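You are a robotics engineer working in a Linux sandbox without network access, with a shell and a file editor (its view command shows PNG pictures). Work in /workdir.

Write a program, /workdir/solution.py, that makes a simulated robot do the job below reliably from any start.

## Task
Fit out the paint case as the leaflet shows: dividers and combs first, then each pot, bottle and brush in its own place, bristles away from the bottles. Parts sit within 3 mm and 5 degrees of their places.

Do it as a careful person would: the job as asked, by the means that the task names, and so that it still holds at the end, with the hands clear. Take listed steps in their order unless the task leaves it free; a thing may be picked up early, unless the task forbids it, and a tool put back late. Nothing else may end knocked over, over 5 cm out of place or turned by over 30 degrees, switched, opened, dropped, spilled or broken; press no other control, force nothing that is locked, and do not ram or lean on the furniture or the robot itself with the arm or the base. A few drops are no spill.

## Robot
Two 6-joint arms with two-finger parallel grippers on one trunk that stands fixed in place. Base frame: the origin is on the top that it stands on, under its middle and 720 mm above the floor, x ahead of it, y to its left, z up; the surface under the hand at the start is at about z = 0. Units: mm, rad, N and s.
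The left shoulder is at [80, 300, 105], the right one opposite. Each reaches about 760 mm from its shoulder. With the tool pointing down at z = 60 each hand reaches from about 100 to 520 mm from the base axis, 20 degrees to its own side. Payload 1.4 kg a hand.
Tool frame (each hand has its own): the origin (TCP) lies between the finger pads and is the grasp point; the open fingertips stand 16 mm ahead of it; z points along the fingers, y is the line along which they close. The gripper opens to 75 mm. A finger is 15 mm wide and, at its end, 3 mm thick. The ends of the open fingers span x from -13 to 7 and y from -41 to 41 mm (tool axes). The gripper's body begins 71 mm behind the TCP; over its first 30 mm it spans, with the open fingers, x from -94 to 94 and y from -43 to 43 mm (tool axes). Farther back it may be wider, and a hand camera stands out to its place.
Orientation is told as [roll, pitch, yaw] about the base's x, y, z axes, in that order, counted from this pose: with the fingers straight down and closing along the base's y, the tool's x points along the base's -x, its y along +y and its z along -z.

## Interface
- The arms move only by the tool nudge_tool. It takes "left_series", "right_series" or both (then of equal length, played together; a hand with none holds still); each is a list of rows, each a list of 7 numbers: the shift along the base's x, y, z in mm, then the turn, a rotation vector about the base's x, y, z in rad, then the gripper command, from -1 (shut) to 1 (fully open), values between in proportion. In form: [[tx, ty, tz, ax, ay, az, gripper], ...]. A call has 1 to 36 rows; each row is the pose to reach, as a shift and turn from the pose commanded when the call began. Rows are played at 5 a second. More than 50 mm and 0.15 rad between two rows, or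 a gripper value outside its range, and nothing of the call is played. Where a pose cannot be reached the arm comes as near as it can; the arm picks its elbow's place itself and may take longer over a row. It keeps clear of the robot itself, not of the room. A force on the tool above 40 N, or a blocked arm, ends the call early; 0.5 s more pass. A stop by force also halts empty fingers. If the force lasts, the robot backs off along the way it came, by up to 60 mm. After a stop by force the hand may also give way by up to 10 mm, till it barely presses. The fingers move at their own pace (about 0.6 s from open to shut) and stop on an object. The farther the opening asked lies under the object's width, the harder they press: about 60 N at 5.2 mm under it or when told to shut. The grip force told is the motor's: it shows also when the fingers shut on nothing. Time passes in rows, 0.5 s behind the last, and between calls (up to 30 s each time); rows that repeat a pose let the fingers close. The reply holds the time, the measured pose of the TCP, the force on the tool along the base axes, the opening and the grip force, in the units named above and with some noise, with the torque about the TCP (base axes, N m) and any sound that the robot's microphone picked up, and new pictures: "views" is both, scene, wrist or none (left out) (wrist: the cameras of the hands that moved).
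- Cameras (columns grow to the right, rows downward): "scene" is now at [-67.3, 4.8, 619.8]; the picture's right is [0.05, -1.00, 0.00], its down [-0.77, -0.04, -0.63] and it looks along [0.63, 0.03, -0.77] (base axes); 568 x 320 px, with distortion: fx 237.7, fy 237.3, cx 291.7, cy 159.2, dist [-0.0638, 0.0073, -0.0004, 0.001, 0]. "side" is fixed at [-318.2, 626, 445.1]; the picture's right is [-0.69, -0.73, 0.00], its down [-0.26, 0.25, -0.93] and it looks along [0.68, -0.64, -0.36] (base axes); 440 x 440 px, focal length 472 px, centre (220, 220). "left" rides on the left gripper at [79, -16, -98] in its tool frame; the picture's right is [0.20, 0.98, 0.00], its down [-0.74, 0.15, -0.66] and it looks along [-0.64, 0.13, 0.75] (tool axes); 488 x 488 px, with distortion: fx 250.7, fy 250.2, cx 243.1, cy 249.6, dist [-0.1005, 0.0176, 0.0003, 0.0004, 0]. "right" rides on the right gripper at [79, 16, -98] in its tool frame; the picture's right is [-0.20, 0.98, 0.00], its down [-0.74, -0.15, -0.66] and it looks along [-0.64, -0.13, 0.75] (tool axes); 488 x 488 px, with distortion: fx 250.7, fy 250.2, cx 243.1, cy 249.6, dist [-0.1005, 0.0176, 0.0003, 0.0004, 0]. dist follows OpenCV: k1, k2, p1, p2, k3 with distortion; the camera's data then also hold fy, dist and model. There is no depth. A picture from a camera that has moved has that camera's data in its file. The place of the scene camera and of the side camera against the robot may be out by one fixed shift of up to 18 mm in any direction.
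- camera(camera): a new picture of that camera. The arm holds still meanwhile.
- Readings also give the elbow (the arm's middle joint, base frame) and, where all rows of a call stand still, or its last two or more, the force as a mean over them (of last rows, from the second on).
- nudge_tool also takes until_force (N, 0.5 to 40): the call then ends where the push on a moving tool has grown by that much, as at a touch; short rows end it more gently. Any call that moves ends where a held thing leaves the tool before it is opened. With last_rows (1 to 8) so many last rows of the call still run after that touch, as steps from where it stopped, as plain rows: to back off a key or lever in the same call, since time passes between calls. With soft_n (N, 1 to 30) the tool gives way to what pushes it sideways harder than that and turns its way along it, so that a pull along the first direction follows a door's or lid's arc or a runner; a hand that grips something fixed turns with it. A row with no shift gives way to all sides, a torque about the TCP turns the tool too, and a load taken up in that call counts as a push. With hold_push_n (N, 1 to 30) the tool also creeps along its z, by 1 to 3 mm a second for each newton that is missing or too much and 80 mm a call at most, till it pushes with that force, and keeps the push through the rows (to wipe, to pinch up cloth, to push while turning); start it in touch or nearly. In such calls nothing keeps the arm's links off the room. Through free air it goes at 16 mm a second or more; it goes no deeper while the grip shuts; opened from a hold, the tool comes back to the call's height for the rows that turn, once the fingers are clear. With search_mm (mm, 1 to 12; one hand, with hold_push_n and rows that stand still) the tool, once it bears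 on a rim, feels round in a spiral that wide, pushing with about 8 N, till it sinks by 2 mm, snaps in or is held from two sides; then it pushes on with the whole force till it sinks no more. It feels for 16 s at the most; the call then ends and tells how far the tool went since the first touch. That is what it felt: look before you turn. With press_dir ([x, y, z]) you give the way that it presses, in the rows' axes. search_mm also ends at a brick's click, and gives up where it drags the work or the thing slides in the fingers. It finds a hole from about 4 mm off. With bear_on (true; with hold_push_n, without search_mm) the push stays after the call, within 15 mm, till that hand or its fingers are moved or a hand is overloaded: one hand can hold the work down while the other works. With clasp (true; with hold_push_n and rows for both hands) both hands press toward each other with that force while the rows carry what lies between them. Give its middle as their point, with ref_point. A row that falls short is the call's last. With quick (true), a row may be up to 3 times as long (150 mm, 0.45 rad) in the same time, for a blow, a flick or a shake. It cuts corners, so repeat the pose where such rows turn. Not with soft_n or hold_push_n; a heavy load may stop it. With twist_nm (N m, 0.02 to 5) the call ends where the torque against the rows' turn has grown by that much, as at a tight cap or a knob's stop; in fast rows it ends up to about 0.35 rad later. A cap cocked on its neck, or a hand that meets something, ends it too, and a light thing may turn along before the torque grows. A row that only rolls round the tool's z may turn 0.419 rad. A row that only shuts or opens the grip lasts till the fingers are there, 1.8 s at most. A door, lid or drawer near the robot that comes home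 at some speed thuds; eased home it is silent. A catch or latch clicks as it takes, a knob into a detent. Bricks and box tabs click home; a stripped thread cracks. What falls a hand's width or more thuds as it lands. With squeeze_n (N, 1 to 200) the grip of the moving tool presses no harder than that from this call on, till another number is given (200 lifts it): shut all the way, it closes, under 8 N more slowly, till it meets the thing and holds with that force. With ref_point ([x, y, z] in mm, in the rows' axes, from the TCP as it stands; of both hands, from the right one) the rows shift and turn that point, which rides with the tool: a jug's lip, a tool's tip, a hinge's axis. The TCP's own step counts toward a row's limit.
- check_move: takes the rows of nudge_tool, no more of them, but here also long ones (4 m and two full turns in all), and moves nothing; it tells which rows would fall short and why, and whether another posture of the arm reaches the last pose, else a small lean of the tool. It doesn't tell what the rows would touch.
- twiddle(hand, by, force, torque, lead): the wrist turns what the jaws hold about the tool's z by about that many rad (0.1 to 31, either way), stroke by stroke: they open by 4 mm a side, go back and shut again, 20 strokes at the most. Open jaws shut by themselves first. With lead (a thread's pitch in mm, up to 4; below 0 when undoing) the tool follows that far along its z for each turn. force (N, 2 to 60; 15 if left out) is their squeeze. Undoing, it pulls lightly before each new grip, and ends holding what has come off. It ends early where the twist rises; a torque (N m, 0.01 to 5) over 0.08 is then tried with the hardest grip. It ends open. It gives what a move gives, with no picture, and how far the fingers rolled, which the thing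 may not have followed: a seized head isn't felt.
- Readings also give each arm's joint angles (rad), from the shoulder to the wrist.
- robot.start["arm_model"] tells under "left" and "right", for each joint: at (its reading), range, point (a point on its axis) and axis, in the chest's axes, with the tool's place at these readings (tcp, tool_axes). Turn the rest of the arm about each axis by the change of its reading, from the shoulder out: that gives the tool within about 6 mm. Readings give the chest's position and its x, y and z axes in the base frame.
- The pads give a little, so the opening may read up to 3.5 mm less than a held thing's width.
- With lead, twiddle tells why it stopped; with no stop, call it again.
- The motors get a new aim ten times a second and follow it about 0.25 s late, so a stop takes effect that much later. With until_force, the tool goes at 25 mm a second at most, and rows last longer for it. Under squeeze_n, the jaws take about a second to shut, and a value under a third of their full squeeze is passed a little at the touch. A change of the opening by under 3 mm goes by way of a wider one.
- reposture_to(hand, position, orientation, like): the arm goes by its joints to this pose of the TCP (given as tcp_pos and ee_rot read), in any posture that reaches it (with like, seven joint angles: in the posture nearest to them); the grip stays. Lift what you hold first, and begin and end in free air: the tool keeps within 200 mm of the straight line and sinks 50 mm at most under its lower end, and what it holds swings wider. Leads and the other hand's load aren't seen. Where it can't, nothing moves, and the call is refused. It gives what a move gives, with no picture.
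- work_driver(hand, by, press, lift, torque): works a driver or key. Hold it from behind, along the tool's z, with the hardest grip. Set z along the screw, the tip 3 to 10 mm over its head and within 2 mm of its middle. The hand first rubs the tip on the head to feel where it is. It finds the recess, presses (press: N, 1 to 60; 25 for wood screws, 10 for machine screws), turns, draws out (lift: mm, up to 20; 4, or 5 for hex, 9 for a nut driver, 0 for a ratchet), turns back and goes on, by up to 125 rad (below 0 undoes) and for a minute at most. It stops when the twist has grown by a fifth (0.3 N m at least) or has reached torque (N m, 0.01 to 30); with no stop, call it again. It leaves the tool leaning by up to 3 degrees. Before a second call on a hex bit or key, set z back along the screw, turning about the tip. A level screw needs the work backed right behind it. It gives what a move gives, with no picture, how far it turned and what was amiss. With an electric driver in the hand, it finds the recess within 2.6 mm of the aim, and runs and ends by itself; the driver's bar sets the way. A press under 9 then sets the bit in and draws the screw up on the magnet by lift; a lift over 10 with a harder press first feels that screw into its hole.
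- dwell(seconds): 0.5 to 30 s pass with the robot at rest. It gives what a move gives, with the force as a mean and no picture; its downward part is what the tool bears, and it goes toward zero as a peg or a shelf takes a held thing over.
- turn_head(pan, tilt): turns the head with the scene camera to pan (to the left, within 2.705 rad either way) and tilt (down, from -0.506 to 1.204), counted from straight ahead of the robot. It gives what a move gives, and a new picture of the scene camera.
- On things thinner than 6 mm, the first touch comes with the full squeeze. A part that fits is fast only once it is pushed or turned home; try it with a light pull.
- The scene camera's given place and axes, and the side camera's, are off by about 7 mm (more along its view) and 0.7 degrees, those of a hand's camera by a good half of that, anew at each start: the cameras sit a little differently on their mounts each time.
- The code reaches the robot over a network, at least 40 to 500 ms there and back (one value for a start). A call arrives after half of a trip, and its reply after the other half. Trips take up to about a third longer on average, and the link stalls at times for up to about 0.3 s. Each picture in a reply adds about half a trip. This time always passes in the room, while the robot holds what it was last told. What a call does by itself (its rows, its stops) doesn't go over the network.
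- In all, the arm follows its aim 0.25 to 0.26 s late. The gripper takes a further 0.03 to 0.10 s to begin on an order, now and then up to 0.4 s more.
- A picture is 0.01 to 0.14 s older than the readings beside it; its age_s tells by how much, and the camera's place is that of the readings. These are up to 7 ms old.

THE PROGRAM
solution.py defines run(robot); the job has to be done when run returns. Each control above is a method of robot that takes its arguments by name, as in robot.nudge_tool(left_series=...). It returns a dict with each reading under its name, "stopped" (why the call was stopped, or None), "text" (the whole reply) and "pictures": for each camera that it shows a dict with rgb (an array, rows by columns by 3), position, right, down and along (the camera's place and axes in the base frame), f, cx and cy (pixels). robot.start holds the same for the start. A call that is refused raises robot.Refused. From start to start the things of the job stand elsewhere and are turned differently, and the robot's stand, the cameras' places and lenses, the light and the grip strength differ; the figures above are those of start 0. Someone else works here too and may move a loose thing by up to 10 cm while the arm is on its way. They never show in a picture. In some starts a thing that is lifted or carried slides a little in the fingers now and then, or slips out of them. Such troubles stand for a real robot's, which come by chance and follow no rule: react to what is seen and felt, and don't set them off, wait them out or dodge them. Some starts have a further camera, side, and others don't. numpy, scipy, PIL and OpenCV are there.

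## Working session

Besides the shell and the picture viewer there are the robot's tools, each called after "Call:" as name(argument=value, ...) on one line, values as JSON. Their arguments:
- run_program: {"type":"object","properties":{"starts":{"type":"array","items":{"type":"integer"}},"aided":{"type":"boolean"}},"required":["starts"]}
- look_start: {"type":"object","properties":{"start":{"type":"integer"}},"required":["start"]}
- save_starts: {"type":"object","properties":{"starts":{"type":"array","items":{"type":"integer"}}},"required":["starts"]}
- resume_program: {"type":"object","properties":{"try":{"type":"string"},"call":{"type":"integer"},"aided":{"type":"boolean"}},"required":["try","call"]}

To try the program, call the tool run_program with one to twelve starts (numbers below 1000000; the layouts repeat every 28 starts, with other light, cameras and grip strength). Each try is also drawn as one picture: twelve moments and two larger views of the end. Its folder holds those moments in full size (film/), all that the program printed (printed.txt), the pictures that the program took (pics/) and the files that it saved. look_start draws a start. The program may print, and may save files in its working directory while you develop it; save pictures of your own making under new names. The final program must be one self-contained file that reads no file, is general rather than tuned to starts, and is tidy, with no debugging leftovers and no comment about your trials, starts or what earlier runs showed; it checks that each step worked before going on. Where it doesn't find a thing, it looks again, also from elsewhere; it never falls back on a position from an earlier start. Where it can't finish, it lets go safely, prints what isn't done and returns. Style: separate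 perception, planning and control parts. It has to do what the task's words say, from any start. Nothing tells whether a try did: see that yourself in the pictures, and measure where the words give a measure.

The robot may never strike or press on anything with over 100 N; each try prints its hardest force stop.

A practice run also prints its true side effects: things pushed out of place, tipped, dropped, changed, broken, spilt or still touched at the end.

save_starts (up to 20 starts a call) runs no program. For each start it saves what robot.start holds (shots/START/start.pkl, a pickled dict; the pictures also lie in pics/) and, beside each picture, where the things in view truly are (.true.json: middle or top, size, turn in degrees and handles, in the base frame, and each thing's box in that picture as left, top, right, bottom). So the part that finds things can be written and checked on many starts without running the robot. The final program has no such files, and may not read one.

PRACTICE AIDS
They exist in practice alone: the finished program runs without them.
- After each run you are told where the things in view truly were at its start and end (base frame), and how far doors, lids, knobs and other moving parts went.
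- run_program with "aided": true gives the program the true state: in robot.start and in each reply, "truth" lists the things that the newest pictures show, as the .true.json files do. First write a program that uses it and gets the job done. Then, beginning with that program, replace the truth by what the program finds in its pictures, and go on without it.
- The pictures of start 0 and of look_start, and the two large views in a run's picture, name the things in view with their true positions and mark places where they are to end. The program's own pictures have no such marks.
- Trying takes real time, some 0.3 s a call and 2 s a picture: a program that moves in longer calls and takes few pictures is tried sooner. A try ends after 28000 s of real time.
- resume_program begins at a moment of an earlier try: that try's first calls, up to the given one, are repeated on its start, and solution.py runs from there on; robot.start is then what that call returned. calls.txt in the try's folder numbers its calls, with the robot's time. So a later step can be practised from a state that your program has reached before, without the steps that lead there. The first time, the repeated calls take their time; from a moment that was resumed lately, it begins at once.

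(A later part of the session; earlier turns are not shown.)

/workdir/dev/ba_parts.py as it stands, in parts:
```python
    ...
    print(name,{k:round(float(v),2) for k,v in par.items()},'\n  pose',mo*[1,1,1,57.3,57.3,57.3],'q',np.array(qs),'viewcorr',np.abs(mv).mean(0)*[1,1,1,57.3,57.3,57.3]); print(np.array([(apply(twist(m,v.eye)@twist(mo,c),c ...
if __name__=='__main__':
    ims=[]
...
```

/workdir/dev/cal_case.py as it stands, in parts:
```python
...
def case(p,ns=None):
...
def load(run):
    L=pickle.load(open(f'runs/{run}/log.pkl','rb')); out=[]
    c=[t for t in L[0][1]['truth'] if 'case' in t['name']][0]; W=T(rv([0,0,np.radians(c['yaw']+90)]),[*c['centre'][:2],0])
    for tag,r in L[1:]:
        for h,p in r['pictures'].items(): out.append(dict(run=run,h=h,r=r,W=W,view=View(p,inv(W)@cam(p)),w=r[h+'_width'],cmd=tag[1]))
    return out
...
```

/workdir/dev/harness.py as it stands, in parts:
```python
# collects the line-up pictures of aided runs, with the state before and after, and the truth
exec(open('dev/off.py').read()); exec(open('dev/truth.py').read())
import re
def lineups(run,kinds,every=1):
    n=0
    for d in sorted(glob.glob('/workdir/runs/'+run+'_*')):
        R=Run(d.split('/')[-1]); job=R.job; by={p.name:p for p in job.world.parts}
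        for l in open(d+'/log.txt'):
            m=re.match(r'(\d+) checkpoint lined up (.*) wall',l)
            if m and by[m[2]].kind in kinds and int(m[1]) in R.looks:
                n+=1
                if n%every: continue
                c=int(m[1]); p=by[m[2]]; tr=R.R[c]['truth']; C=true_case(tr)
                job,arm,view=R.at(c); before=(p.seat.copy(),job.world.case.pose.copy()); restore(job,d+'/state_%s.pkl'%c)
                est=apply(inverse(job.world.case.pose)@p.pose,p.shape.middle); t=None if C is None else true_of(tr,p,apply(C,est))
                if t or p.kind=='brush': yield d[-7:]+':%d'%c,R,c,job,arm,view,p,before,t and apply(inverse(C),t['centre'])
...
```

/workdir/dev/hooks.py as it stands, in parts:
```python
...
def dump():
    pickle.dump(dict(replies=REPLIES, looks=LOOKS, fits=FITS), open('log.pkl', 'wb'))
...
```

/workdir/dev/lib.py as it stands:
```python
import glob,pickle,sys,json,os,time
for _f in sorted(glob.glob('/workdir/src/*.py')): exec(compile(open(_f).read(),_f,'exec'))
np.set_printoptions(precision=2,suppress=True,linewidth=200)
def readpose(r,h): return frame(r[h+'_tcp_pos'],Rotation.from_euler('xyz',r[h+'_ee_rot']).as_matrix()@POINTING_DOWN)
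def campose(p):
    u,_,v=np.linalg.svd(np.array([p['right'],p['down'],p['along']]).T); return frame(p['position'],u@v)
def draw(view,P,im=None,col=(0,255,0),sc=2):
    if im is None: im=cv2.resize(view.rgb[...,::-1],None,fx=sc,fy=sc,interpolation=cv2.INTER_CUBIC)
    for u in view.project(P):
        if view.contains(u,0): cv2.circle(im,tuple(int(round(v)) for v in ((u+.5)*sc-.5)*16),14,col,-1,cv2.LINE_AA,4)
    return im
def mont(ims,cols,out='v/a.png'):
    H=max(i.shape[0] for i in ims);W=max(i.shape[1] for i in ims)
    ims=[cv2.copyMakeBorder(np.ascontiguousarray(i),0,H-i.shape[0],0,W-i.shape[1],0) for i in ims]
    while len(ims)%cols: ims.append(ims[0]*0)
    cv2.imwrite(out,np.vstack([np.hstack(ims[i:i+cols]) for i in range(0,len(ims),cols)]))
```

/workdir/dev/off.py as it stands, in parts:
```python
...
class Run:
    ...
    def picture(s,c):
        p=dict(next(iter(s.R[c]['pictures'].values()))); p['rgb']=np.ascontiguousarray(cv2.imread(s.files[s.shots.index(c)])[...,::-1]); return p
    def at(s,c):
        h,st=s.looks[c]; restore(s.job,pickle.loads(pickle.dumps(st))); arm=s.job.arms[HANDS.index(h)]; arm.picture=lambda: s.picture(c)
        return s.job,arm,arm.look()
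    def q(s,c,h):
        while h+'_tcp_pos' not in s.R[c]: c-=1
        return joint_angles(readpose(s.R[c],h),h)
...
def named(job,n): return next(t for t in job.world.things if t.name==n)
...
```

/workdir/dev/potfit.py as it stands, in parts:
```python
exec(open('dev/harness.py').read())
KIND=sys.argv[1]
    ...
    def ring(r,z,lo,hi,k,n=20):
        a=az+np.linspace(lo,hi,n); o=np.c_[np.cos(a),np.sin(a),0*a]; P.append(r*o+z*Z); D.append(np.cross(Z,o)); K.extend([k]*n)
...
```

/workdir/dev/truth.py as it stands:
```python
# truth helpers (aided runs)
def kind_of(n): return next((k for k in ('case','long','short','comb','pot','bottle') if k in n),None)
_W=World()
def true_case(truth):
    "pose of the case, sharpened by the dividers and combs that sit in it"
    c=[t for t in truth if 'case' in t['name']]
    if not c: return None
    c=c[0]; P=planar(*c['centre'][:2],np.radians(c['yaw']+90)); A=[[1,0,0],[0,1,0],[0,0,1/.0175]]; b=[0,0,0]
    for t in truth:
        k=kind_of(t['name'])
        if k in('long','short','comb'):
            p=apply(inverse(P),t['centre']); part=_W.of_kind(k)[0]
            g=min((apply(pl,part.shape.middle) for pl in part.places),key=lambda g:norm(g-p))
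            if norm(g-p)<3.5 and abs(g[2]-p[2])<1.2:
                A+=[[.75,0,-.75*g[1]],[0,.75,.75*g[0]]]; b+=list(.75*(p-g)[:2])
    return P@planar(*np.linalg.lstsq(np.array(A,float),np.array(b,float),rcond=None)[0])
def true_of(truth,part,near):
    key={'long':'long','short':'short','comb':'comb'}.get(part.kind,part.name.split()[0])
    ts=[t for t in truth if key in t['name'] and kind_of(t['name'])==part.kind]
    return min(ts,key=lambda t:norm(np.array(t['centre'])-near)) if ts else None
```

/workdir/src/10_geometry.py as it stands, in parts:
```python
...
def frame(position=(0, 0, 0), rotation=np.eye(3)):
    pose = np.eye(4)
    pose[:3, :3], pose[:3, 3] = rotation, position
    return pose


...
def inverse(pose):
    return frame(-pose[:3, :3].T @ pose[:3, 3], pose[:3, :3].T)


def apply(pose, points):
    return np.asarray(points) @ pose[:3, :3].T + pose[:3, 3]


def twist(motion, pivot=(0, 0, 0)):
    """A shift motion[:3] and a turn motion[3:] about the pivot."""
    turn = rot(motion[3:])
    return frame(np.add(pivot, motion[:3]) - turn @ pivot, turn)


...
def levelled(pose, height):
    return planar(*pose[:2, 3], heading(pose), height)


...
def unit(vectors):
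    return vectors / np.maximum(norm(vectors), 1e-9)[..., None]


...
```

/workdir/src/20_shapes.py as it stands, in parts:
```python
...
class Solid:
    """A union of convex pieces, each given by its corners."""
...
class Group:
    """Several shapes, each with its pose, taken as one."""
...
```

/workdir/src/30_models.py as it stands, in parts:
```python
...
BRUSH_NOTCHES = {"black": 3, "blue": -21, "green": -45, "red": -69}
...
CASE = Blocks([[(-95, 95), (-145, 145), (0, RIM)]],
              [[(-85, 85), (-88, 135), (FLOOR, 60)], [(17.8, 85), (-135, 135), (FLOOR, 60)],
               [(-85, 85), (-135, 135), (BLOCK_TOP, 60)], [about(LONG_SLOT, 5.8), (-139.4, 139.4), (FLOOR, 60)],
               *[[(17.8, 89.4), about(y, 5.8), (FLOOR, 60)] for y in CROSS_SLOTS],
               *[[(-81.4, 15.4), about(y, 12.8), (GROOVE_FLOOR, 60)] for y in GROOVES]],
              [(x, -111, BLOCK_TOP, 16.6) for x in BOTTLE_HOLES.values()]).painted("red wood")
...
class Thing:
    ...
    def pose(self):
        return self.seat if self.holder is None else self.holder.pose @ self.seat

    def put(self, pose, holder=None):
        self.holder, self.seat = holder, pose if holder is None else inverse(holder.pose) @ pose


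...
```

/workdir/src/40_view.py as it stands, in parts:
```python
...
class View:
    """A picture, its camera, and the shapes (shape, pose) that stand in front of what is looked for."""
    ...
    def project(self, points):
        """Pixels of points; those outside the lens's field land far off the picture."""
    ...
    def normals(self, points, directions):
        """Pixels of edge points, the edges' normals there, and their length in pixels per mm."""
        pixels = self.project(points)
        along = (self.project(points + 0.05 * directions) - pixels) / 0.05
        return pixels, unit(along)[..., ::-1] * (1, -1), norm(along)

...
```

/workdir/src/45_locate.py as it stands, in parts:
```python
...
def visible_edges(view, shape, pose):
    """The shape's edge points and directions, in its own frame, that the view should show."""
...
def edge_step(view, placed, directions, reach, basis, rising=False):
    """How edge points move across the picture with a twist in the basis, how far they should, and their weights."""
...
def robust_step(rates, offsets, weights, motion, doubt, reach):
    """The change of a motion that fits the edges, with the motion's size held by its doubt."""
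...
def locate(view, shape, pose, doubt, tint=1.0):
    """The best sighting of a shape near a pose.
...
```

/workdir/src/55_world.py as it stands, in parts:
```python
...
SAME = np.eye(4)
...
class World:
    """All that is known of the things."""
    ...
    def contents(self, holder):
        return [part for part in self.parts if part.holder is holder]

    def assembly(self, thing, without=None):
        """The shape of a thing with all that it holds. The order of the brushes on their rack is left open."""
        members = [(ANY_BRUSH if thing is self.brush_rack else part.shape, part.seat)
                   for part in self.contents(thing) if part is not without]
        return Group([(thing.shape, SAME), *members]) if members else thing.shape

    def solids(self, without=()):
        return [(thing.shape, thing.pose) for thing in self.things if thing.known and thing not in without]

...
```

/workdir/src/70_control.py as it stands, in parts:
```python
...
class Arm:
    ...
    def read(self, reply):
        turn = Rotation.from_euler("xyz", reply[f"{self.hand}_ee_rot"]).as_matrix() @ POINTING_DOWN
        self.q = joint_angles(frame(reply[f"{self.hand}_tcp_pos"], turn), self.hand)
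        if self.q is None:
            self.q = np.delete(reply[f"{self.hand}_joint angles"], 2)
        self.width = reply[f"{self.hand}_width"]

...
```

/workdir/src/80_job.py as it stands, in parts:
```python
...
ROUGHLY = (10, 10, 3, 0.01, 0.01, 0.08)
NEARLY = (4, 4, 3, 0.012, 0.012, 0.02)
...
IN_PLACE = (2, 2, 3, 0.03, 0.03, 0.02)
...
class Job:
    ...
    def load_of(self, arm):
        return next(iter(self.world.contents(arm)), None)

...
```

```bash
cd /workdir; export OMP_NUM_THREADS=1 OPENBLAS_NUM_THREADS=1; cat > dev/t.py <<'E'
exec(open('dev/harness.py').read())
import collections
res=collections.defaultdict(list); kind=sys.argv[1]
for d in sorted(glob.glob('/workdir/runs/024_*')):
    R=Run(d.split('/')[-1]); by={p.name:p for p in R.job.world.parts}
    for l in open(d+'/log.txt'):
        m=re.match(r'(\d+) inspected (.*?) (\[|unseen)',l)
        if not m or by[m[2]].kind!=kind: continue
        c=int(m[1]); p=by[m[2]]; job,arm,view=R.at(c); case=job.world.case
        view.blinds+=job.world.solids([case,*job.world.contents(case),job.world.leaflet])
        sc=locate(view,job.world.assembly(case),levelled(case.pose,0),NEARLY); case.put(sc.pose)
        view.blinds.append((job.world.assembly(case,p),case.pose))
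        true=np.zeros(3)
        if kind=='pot':
            tr=R.R[c]['truth']; C=true_case(tr); t=true_of(tr,p,p.pose[:3,3])
            if C is None or not t: continue
            true=apply(inverse(C),t['centre'])-apply(p.place,p.shape.middle)
        out=''
        for name,doubt,tint in (('free',IN_PLACE,1),('free0',IN_PLACE,0),('flat',(2,2,.2,.002,.002,.002) if kind=='pot' else (3,.6,.3,.002,.002,.005),0)):
            s=locate(view,p.shape,p.pose,doubt,tint)
            if s.pose is None: continue
            e=apply(inverse(case.pose)@s.pose,p.shape.middle)-apply(p.place,p.shape.middle)
            res[name].append(np.r_[e-true,s.edges,s.score,s.shown]); out+=' %s e%.2f s%.2f'%(e.round(1),s.edges,s.score)
        if kind=='brush': print(d[-7:],c,p.name,out,'sh%.2f'%s.shown)
for k,a in sorted(res.items()):
    a=np.array(a); print(k,len(a),'mean',a.mean(0),'sd',a.std(0)[:3],'max',np.abs(a).max(0)[:3],'min',a.min(0)[3:])
E
python dev/t.py pot > /tmp/a.txt & python dev/t.py brush > /tmp/b.txt; wait; cat /tmp/a.txt /tmp/b.txt
```

```text
flat 58 mean [0.01 0.05 0.19 0.91 1.06 0.72] sd [0.41 0.36 0.02] max [1.05 0.91 0.22] min [0.75 0.9  0.6 ]
free 58 mean [ 0.08 -0.01 -0.12  0.92  1.37  0.72] sd [0.64 0.44 0.62] max [2.62 1.34 3.02] min [0.73 1.1  0.6 ]
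free0 58 mean [ 0.08 -0.01 -0.12  0.92  1.06  0.72] sd [0.64 0.45 0.63] max [2.6  1.35 3.07] min [0.73 0.91 0.6 ]
start10 341 black brush  [-1.5 -1.  -1.7] e0.74 s0.91 [-1.2 -1.7  0.6] e0.50 s0.60 [-0.2 -1.9 -0.1] e0.47 s0.58 sh0.63
start10 356 blue brush  [-1.  -0.9 -0.6] e0.69 s1.27 [-1.  -0.9 -0.7] e0.70 s0.76 [-0.2 -1.5 -0. ] e0.43 s0.57 sh0.72
start10 370 green brush  [-0.9 -1.  -0.1] e0.68 s1.19 [ 1.6 -1.2  2.2] e0.62 s0.68 [-0.3 -1.5 -0.1] e0.43 s0.56 sh0.69
start11 357 black brush  [-0.1 -1.8  1. ] e0.79 s1.21 [-0.2 -1.8  0.9] e0.78 s0.93 [ 0.2 -2.1  0.1] e0.81 s0.94 sh0.61
start11 372 blue brush  [-0.6 -0.2  1.3] e0.89 s1.67 [-0.6 -0.2  1.3] e0.89 s1.04 [ 0.3 -0.7  0.1] e0.88 s1.01 sh0.69
start11 386 green brush  [-1.8  0.8  0.9] e0.90 s1.29 [-1.8  0.8  0.9] e0.90 s0.97 [-0.6  0.5 -0.3] e0.90 s0.98 sh0.61
start11 402 green brush  [-0.  -1.3  1.3] e0.92 s1.57 [-0.  -1.3  1.3] e0.92 s1.01 [ 0.7 -1.8  0.3] e0.95 s1.01 sh0.68
start11 418 red brush  [-1.1 -0.2  0.1] e0.87 s1.61 [-1.1 -0.2  0.1] e0.89 s0.98 [-1.  -0.2  0.1] e0.85 s0.93 sh0.72
_start2 357 black brush  [-0.2 -1.6  0.8] e0.97 s1.46 [-0.2 -1.6  0.8] e0.97 s0.97 [-0.2 -1.7 -0.1] e0.88 s0.90 sh0.90
_start2 372 blue brush  [ 1.3  0.4 -1.2] e0.97 s1.59 [ 1.3  0.4 -1.2] e0.98 s1.08 [1.4 0.4 0.2] e0.92 s0.99 sh0.80
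_start2 389 green brush  [ 1.   1.1 -0.1] e0.86 s1.50 [ 1.   1.1 -0.1] e0.86 s0.90 [1.1 1.2 0.1] e0.85 s0.86 sh0.86
_start2 403 red brush  [ 1.2  2.3 -1.7] e0.82 s1.43 [ 0.2 -0.   0.5] e0.53 s0.63 [0.  2.3 0. ] e0.56 s0.62 sh0.86
_start3 375 black brush  [-0.4 -1.9 -0.1] e0.93 s1.17 [-0.4 -1.9 -0.1] e0.93 s1.08 [-0.2 -2.  -0.1] e0.93 s1.09 sh0.63
_start3 389 blue brush  [ 0.1 -0.7  1.2] e0.87 s1.55 [ 0.1 -0.7  1.2] e0.87 s1.00 [ 0.7 -0.9  0.3] e0.87 s0.98 sh0.70
_start3 404 green brush  [-0.9 -1.2  0.8] e0.77 s1.21 [-0.9 -1.2  0.8] e0.77 s0.90 [-0.1 -1.1 -0. ] e0.77 s0.90 sh0.69
_start4 417 black brush  [ 0.5 -1.1 -1.4] e0.96 s1.38 [ 0.5 -1.1 -1.4] e0.96 s0.99 [ 0.6 -1.1  0.1] e0.98 s0.98 sh0.86
_start4 433 blue brush  [ 0.8 -0.9 -0.7] e0.88 s1.65 [ 0.8 -1.6 -0.8] e1.00 s1.05 [ 0.8 -1.6  0.1] e1.00 s1.04 sh0.79
_start4 450 green brush  [ 0.9 -0.6 -0.9] e0.75 s1.59 [ 0.9 -1.1 -0.9] e0.79 s0.86 [ 0.8 -1.1  0.1] e0.77 s0.83 sh0.84
_start4 466 red brush  [-0.4 -0.9 -0.1] e0.95 s1.74 [-0.4 -0.9 -0.1] e0.95 s1.00 [-0.3 -0.9  0.1] e0.95 s1.00 sh0.81
_start9 339 black brush  [-0.6  0.8  1.1] e0.92 s1.48 [-0.6  0.8  1.1] e0.93 s0.98 [-0.5  0.7 -0.2] e0.89 s0.94 sh0.89
_start9 353 blue brush  [ 1.4  0.8 -1.5] e0.82 s1.63 [ 1.6 -1.9 -0.6] e0.89 s0.96 [ 1.5 -2.2  0.2] e0.66 s0.74 sh0.90
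_start9 368 blue brush  [ 1.8  1.3 -1.5] e0.84 s1.65 [ 2.1 -0.7  0.2] e0.95 s1.01 [-0.1 -0.6  0. ] e0.53 s0.60 sh0.90
_start9 382 green brush  [ 1.5  1.  -3.3] e0.85 s1.53 [ 1.5  1.  -3.3] e0.86 s0.90 [-0.3  1.2 -0. ] e0.58 s0.65 sh0.87
_start9 397 green brush  [ 0.6 -1.1 -0.5] e0.80 s1.62 [ 0.6 -1.1 -0.5] e0.80 s0.89 [ 0.7 -1.1  0.1] e0.62 s0.73 sh0.91
_start9 411 red brush  [ 0.8  0.9 -2. ] e0.83 s1.38 [0.6 0.4 0.3] e0.59 s0.69 [ 0.2  0.7 -0.1] e0.63 s0.71 sh0.84
flat 25 mean [ 0.2  -0.67  0.03  0.77  0.84  0.78] sd [0.63 1.19 0.13] max [1.5  2.35 0.3 ] min [0.43 0.56 0.61]
free 25 mean [ 0.1  -0.29 -0.35  0.85  1.45  0.77] sd [1.   1.11 1.21] max [1.83 2.33 3.34] min [0.68 0.91 0.58]
free0 25 mean [ 0.18 -0.67  0.11  0.83  0.91  0.78] sd [1.   0.94 1.12] max [2.13 1.91 3.31] min [0.5  0.6  0.61]
```

```bash
cd /workdir; export OMP_NUM_THREADS=1 OPENBLAS_NUM_THREADS=1; grep -h "lined up.*brush" runs/024_start9/log.txt runs/024_start10/log.txt | head -12; cat > dev/t.py <<'E'
exec(open('dev/harness.py').read())
ims=[]
for run,c,n in (('024_start9',382,'green brush'),('024_start10',356,'blue brush')):
    R=Run(run); job,arm,view=R.at(c); case=job.world.case; p=named(job,n)
    sc=locate(view,job.world.assembly(case),levelled(case.pose,0),NEARLY); case.put(sc.pose)
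    view.blinds.append((job.world.assembly(case,p),case.pose))
    s=locate(view,p.shape,p.pose,IN_PLACE)
    P=apply(s.pose,visible_edges(view,p.shape,s.pose)[0]); px=view.project(P)
    im=draw(view,P,sc=4); im=draw(view,apply(case.pose,visible_edges(view,job.world.assembly(case,p),case.pose)[0]),im,(0,255,255),4)
    lo=np.maximum((px.min(0)-15)*4,0).astype(int); hi=((px.max(0)+15)*4).astype(int)
    ims.append(im[lo[1]:hi[1],lo[0]:hi[0]][::-1,::-1])
mont(ims,2)
E
python dev/t.py
```

```text
332 checkpoint lined up black brush wall 1263
346 checkpoint lined up blue brush wall 1319
360 checkpoint lined up blue brush wall 1373
375 checkpoint lined up green brush wall 1430
389 checkpoint lined up green brush wall 1489
404 checkpoint lined up red brush wall 1553
334 checkpoint lined up black brush wall 1365
348 checkpoint lined up blue brush wall 1426
363 checkpoint lined up green brush wall 1488
```

View /workdir/v/a.png

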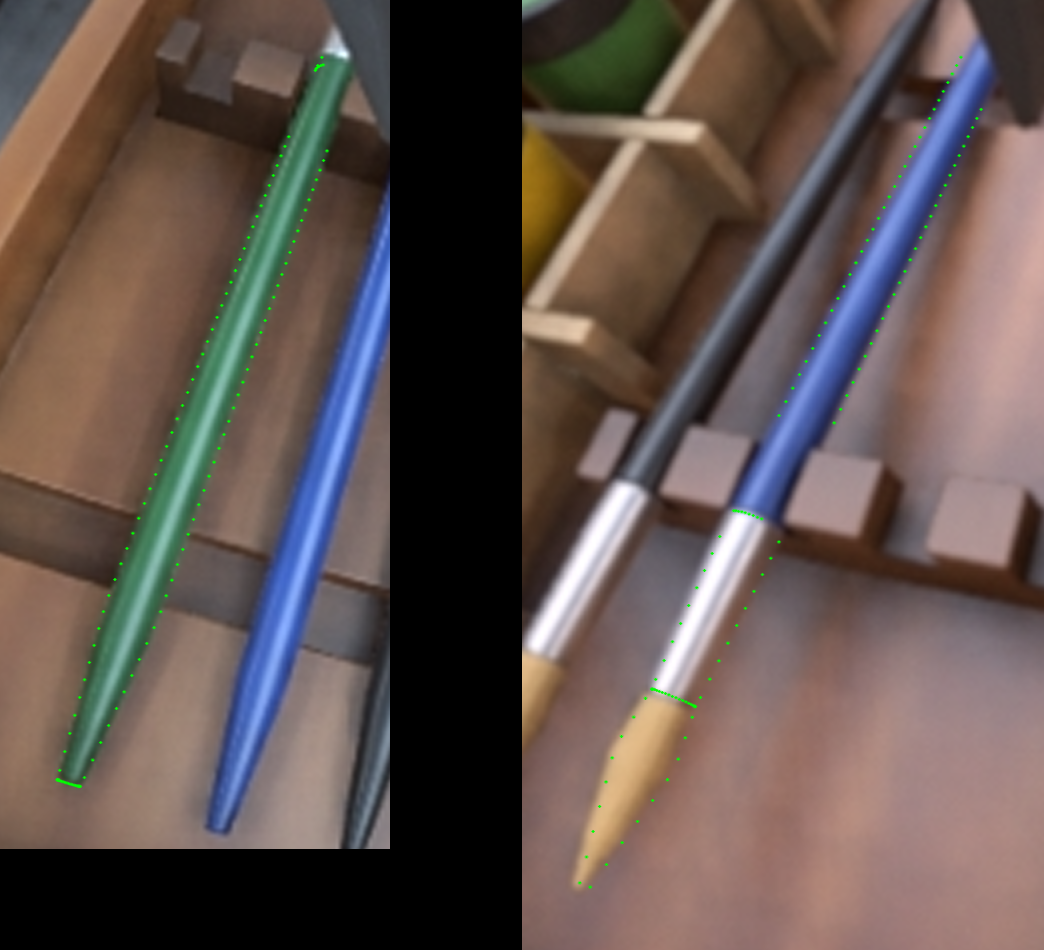

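```bash
cd /workdir; export OMP_NUM_THREADS=1 OPENBLAS_NUM_THREADS=1; cat > dev/brushviews.py <<'E'
exec(open('dev/harness.py').read())
out=[]
for d in sorted(glob.glob('/workdir/runs/024_*')):
    R=Run(d.split('/')[-1]); ls=open(d+'/log.txt').read().split('\n')
    calls=[int(l.split()[0]) for l in ls if re.match(r'\d+ (inspected|checkpoint lined up) \w+ brush',l)]
    last={m[2]:int(m[1]) for l in ls for m in [re.match(r'(\d+) inspected (\w+ brush)',l)] if m}
    for c in calls:
        job,arm,view=R.at(c); case=job.world.case
        names=[n for n,k in last.items() if k<=c and named(job,n).holder is case]
        if not names: continue
        held=job.load_of(arm)
        if held: view.blinds.append((held.shape,held.pose))
        sc=locate(view,job.world.assembly(case),levelled(case.pose,0),ROUGHLY)
        if sc.edges<.7: continue
        case.put(sc.pose); back=inverse(sc.pose)
        for n in names:
            p=named(job,n)
            out.append((d[-7:],c,n,R.picture(c),back@view.pose,[(s,back@P) for s,P in view.blinds],[(q.name,q.seat) for q in job.world.contents(case) if q is not p],p.place))
pickle.dump([(a,b,c,d,e,[(s.corner_sets,P) for s,P in f],g,h) for a,b,c,d,e,f,g,h in out],open('dev/brushviews.pkl','wb')); print(len(out))
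E
python dev/brushviews.py
cat > dev/brushfit.py <<'E'
exec(open('dev/off.py').read())
import collections
W=World(); by={p.name:p for p in W.parts}
D=pickle.load(open('dev/brushviews.pkl','rb')); G=collections.defaultdict(list)
for run,c,n,pic,pose,bl,others,place in D:
    v=View(pic,pose,[(Solid(cs),P) for cs,P in bl]+[(Group([(CASE,SAME)]+[(by[k].shape,s) for k,s in others]),SAME)])
    G[run,n].append((c,v,place))
def solve(views,shape,doubt):
    place=views[0][2]; m=np.zeros(6)
    for reach in (5,4,3,3,2,2,2):
        now=place@twist(m); rows=[]
        for c,v,_ in views:
            P,Dn=visible_edges(v,shape,now)
            if len(P)<8: continue
            rows.append((*edge_step(v,apply(now,P),Dn@now[:3,:3].T,reach,frame(now[:3,3],place[:3,:3])),P,Dn,v))
        r,o,w=(np.concatenate([x[i] for x in rows]) for i in range(3))
        m=m+robust_step(r,o,w,m,np.array(doubt),reach)
    return m,rows,now
if __name__=='__main__':
    res=collections.defaultdict(list)
    for (run,n),views in G.items():
        m,rows,now=solve(views,by[n].shape,(3,1,1.5 if len(views)>2 else .2,.001,.003,.01))
        print(run,n,len(views),m[:3].round(1),np.degrees(m[4:]).round(1))
        for r,o,w,P,Dn,v in rows:
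            radial=unit(P*(0,1,1)); ring=np.abs(Dn[:,0])<.1
            out=np.where(ring[:,None],X,radial)@now[:3,:3].T; px,nrm,_=v.normals(apply(now,P),Dn@now[:3,:3].T)
            rate=((v.project(apply(now,P)+.01*out)-px)*nrm).sum(1)/.01
            for p,rg,oo,ww,rt in zip(P,ring,o,w,rate):
                if ww>.4 and abs(rt)>.5 and abs(oo)<1.8: res[n.split()[0],bool(rg),int(round(p[0])) if rg else int(p[0]//12*12+6) if p[0]<36 else int(p[0]//6*6+3)].append(oo/rt)
    for col in BRUSH_NOTCHES:
        for rg in (False,True): print(col,'ring' if rg else 'side',' '.join('%d:%.2f'%(k[2],np.median(v)) for k,v in sorted(res.items()) if k[:2]==(col,rg) and len(v)>5))
E
python dev/brushfit.py
```

```text
78
start10 black brush 2 [-1.7  0.3  0. ] [-0.  -0.3]
start11 black brush 9 [-2.1 -0.1 -0.1] [0.1 0.2]
start11 blue brush 7 [-0.4 -0.4  0.1] [0.1 0.1]
start11 green brush 3 [-1.2 -0.1  1.6] [-0.  0.]
start11 red brush 1 [-0.1  1.1 -0. ] [-0.  -0.2]
_start2 black brush 7 [-0.1 -0.1 -0.1] [-0.  -0.2]
_start2 blue brush 5 [ 0.1 -0.6 -0.3] [-0.  -0.5]
_start2 green brush 3 [1.2 1.3 0.5] [-0.   0.4]
_start2 red brush 1 [ 0.6 -0.1  0. ] [ 0.  -0.2]
_start3 black brush 5 [-2.   0.3  0.4] [-0.  -0.2]
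_start3 blue brush 3 [-0.9 -0.7  0. ] [-0.  -0.1]
_start3 green brush 1 [-1.1  0.1  0. ] [-0.  -0.2]
_start4 black brush 5 [-1.  -1.1  0.5] [-0. -0.]
_start4 blue brush 3 [-1.5 -1.2  0.4] [ 0.  -0.1]
_start4 green brush 1 [-0.6 -1.  -0. ] [ 0.  -0.3]
_start9 black brush 11 [ 0.9 -0.7  1.9] [-0.1  0. ]
_start9 blue brush 7 [ 0.4 -0.7  0.1] [-0.  -1.1]
_start9 green brush 3 [-1.1  1.4  0.8] [-0.   0.9]
_start9 red brush 1 [ 0.6 -0.3  0. ] [-0.  -0.1]
black side -90:0.14 -78:0.06 -66:-0.23 -54:-0.22 -42:-0.15 -30:-0.23 -18:-0.26 -6:-0.23 6:-0.22 18:-0.12 30:-0.13 39:-0.16 45:0.15 51:0.13 57:0.01 63:-0.06 69:-0.15 75:-0.24 81:-0.05 87:0.19 93:0.07
black ring -95:-0.04 44:-0.06 70:0.08
blue side -90:0.03 -78:0.11 -66:-0.29 -54:-0.26 -42:-0.01 -30:-0.16 -18:-0.19 -6:-0.12 6:-0.06 18:-0.02 30:-0.03 39:-0.07 45:0.23 51:0.30 57:0.21 63:0.06 69:-0.10 75:-0.21 81:-0.05 87:0.17 93:0.19
blue ring -95:-0.01 44:-0.08 70:0.10
green side -90:0.25 -78:0.15 -66:0.04 -54:0.03 -42:0.04 -30:-0.02 -18:-0.07 -6:-0.08 6:-0.05 18:-0.08 30:-0.08 39:-0.00 45:0.20 51:0.47 57:0.30 63:0.06 69:-0.17 75:-0.31 81:-0.25 87:-0.01 93:0.05
green ring -95:-0.01 44:-0.06 70:0.04
red side -90:0.71 -78:0.54 -66:0.01 -54:-0.02 -42:0.07 -30:0.22 -18:-0.09 -6:-0.16 6:-0.12 18:-0.10 30:0.09 45:0.55 69:-0.16
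red ring 44:0.02 70:0.03
```

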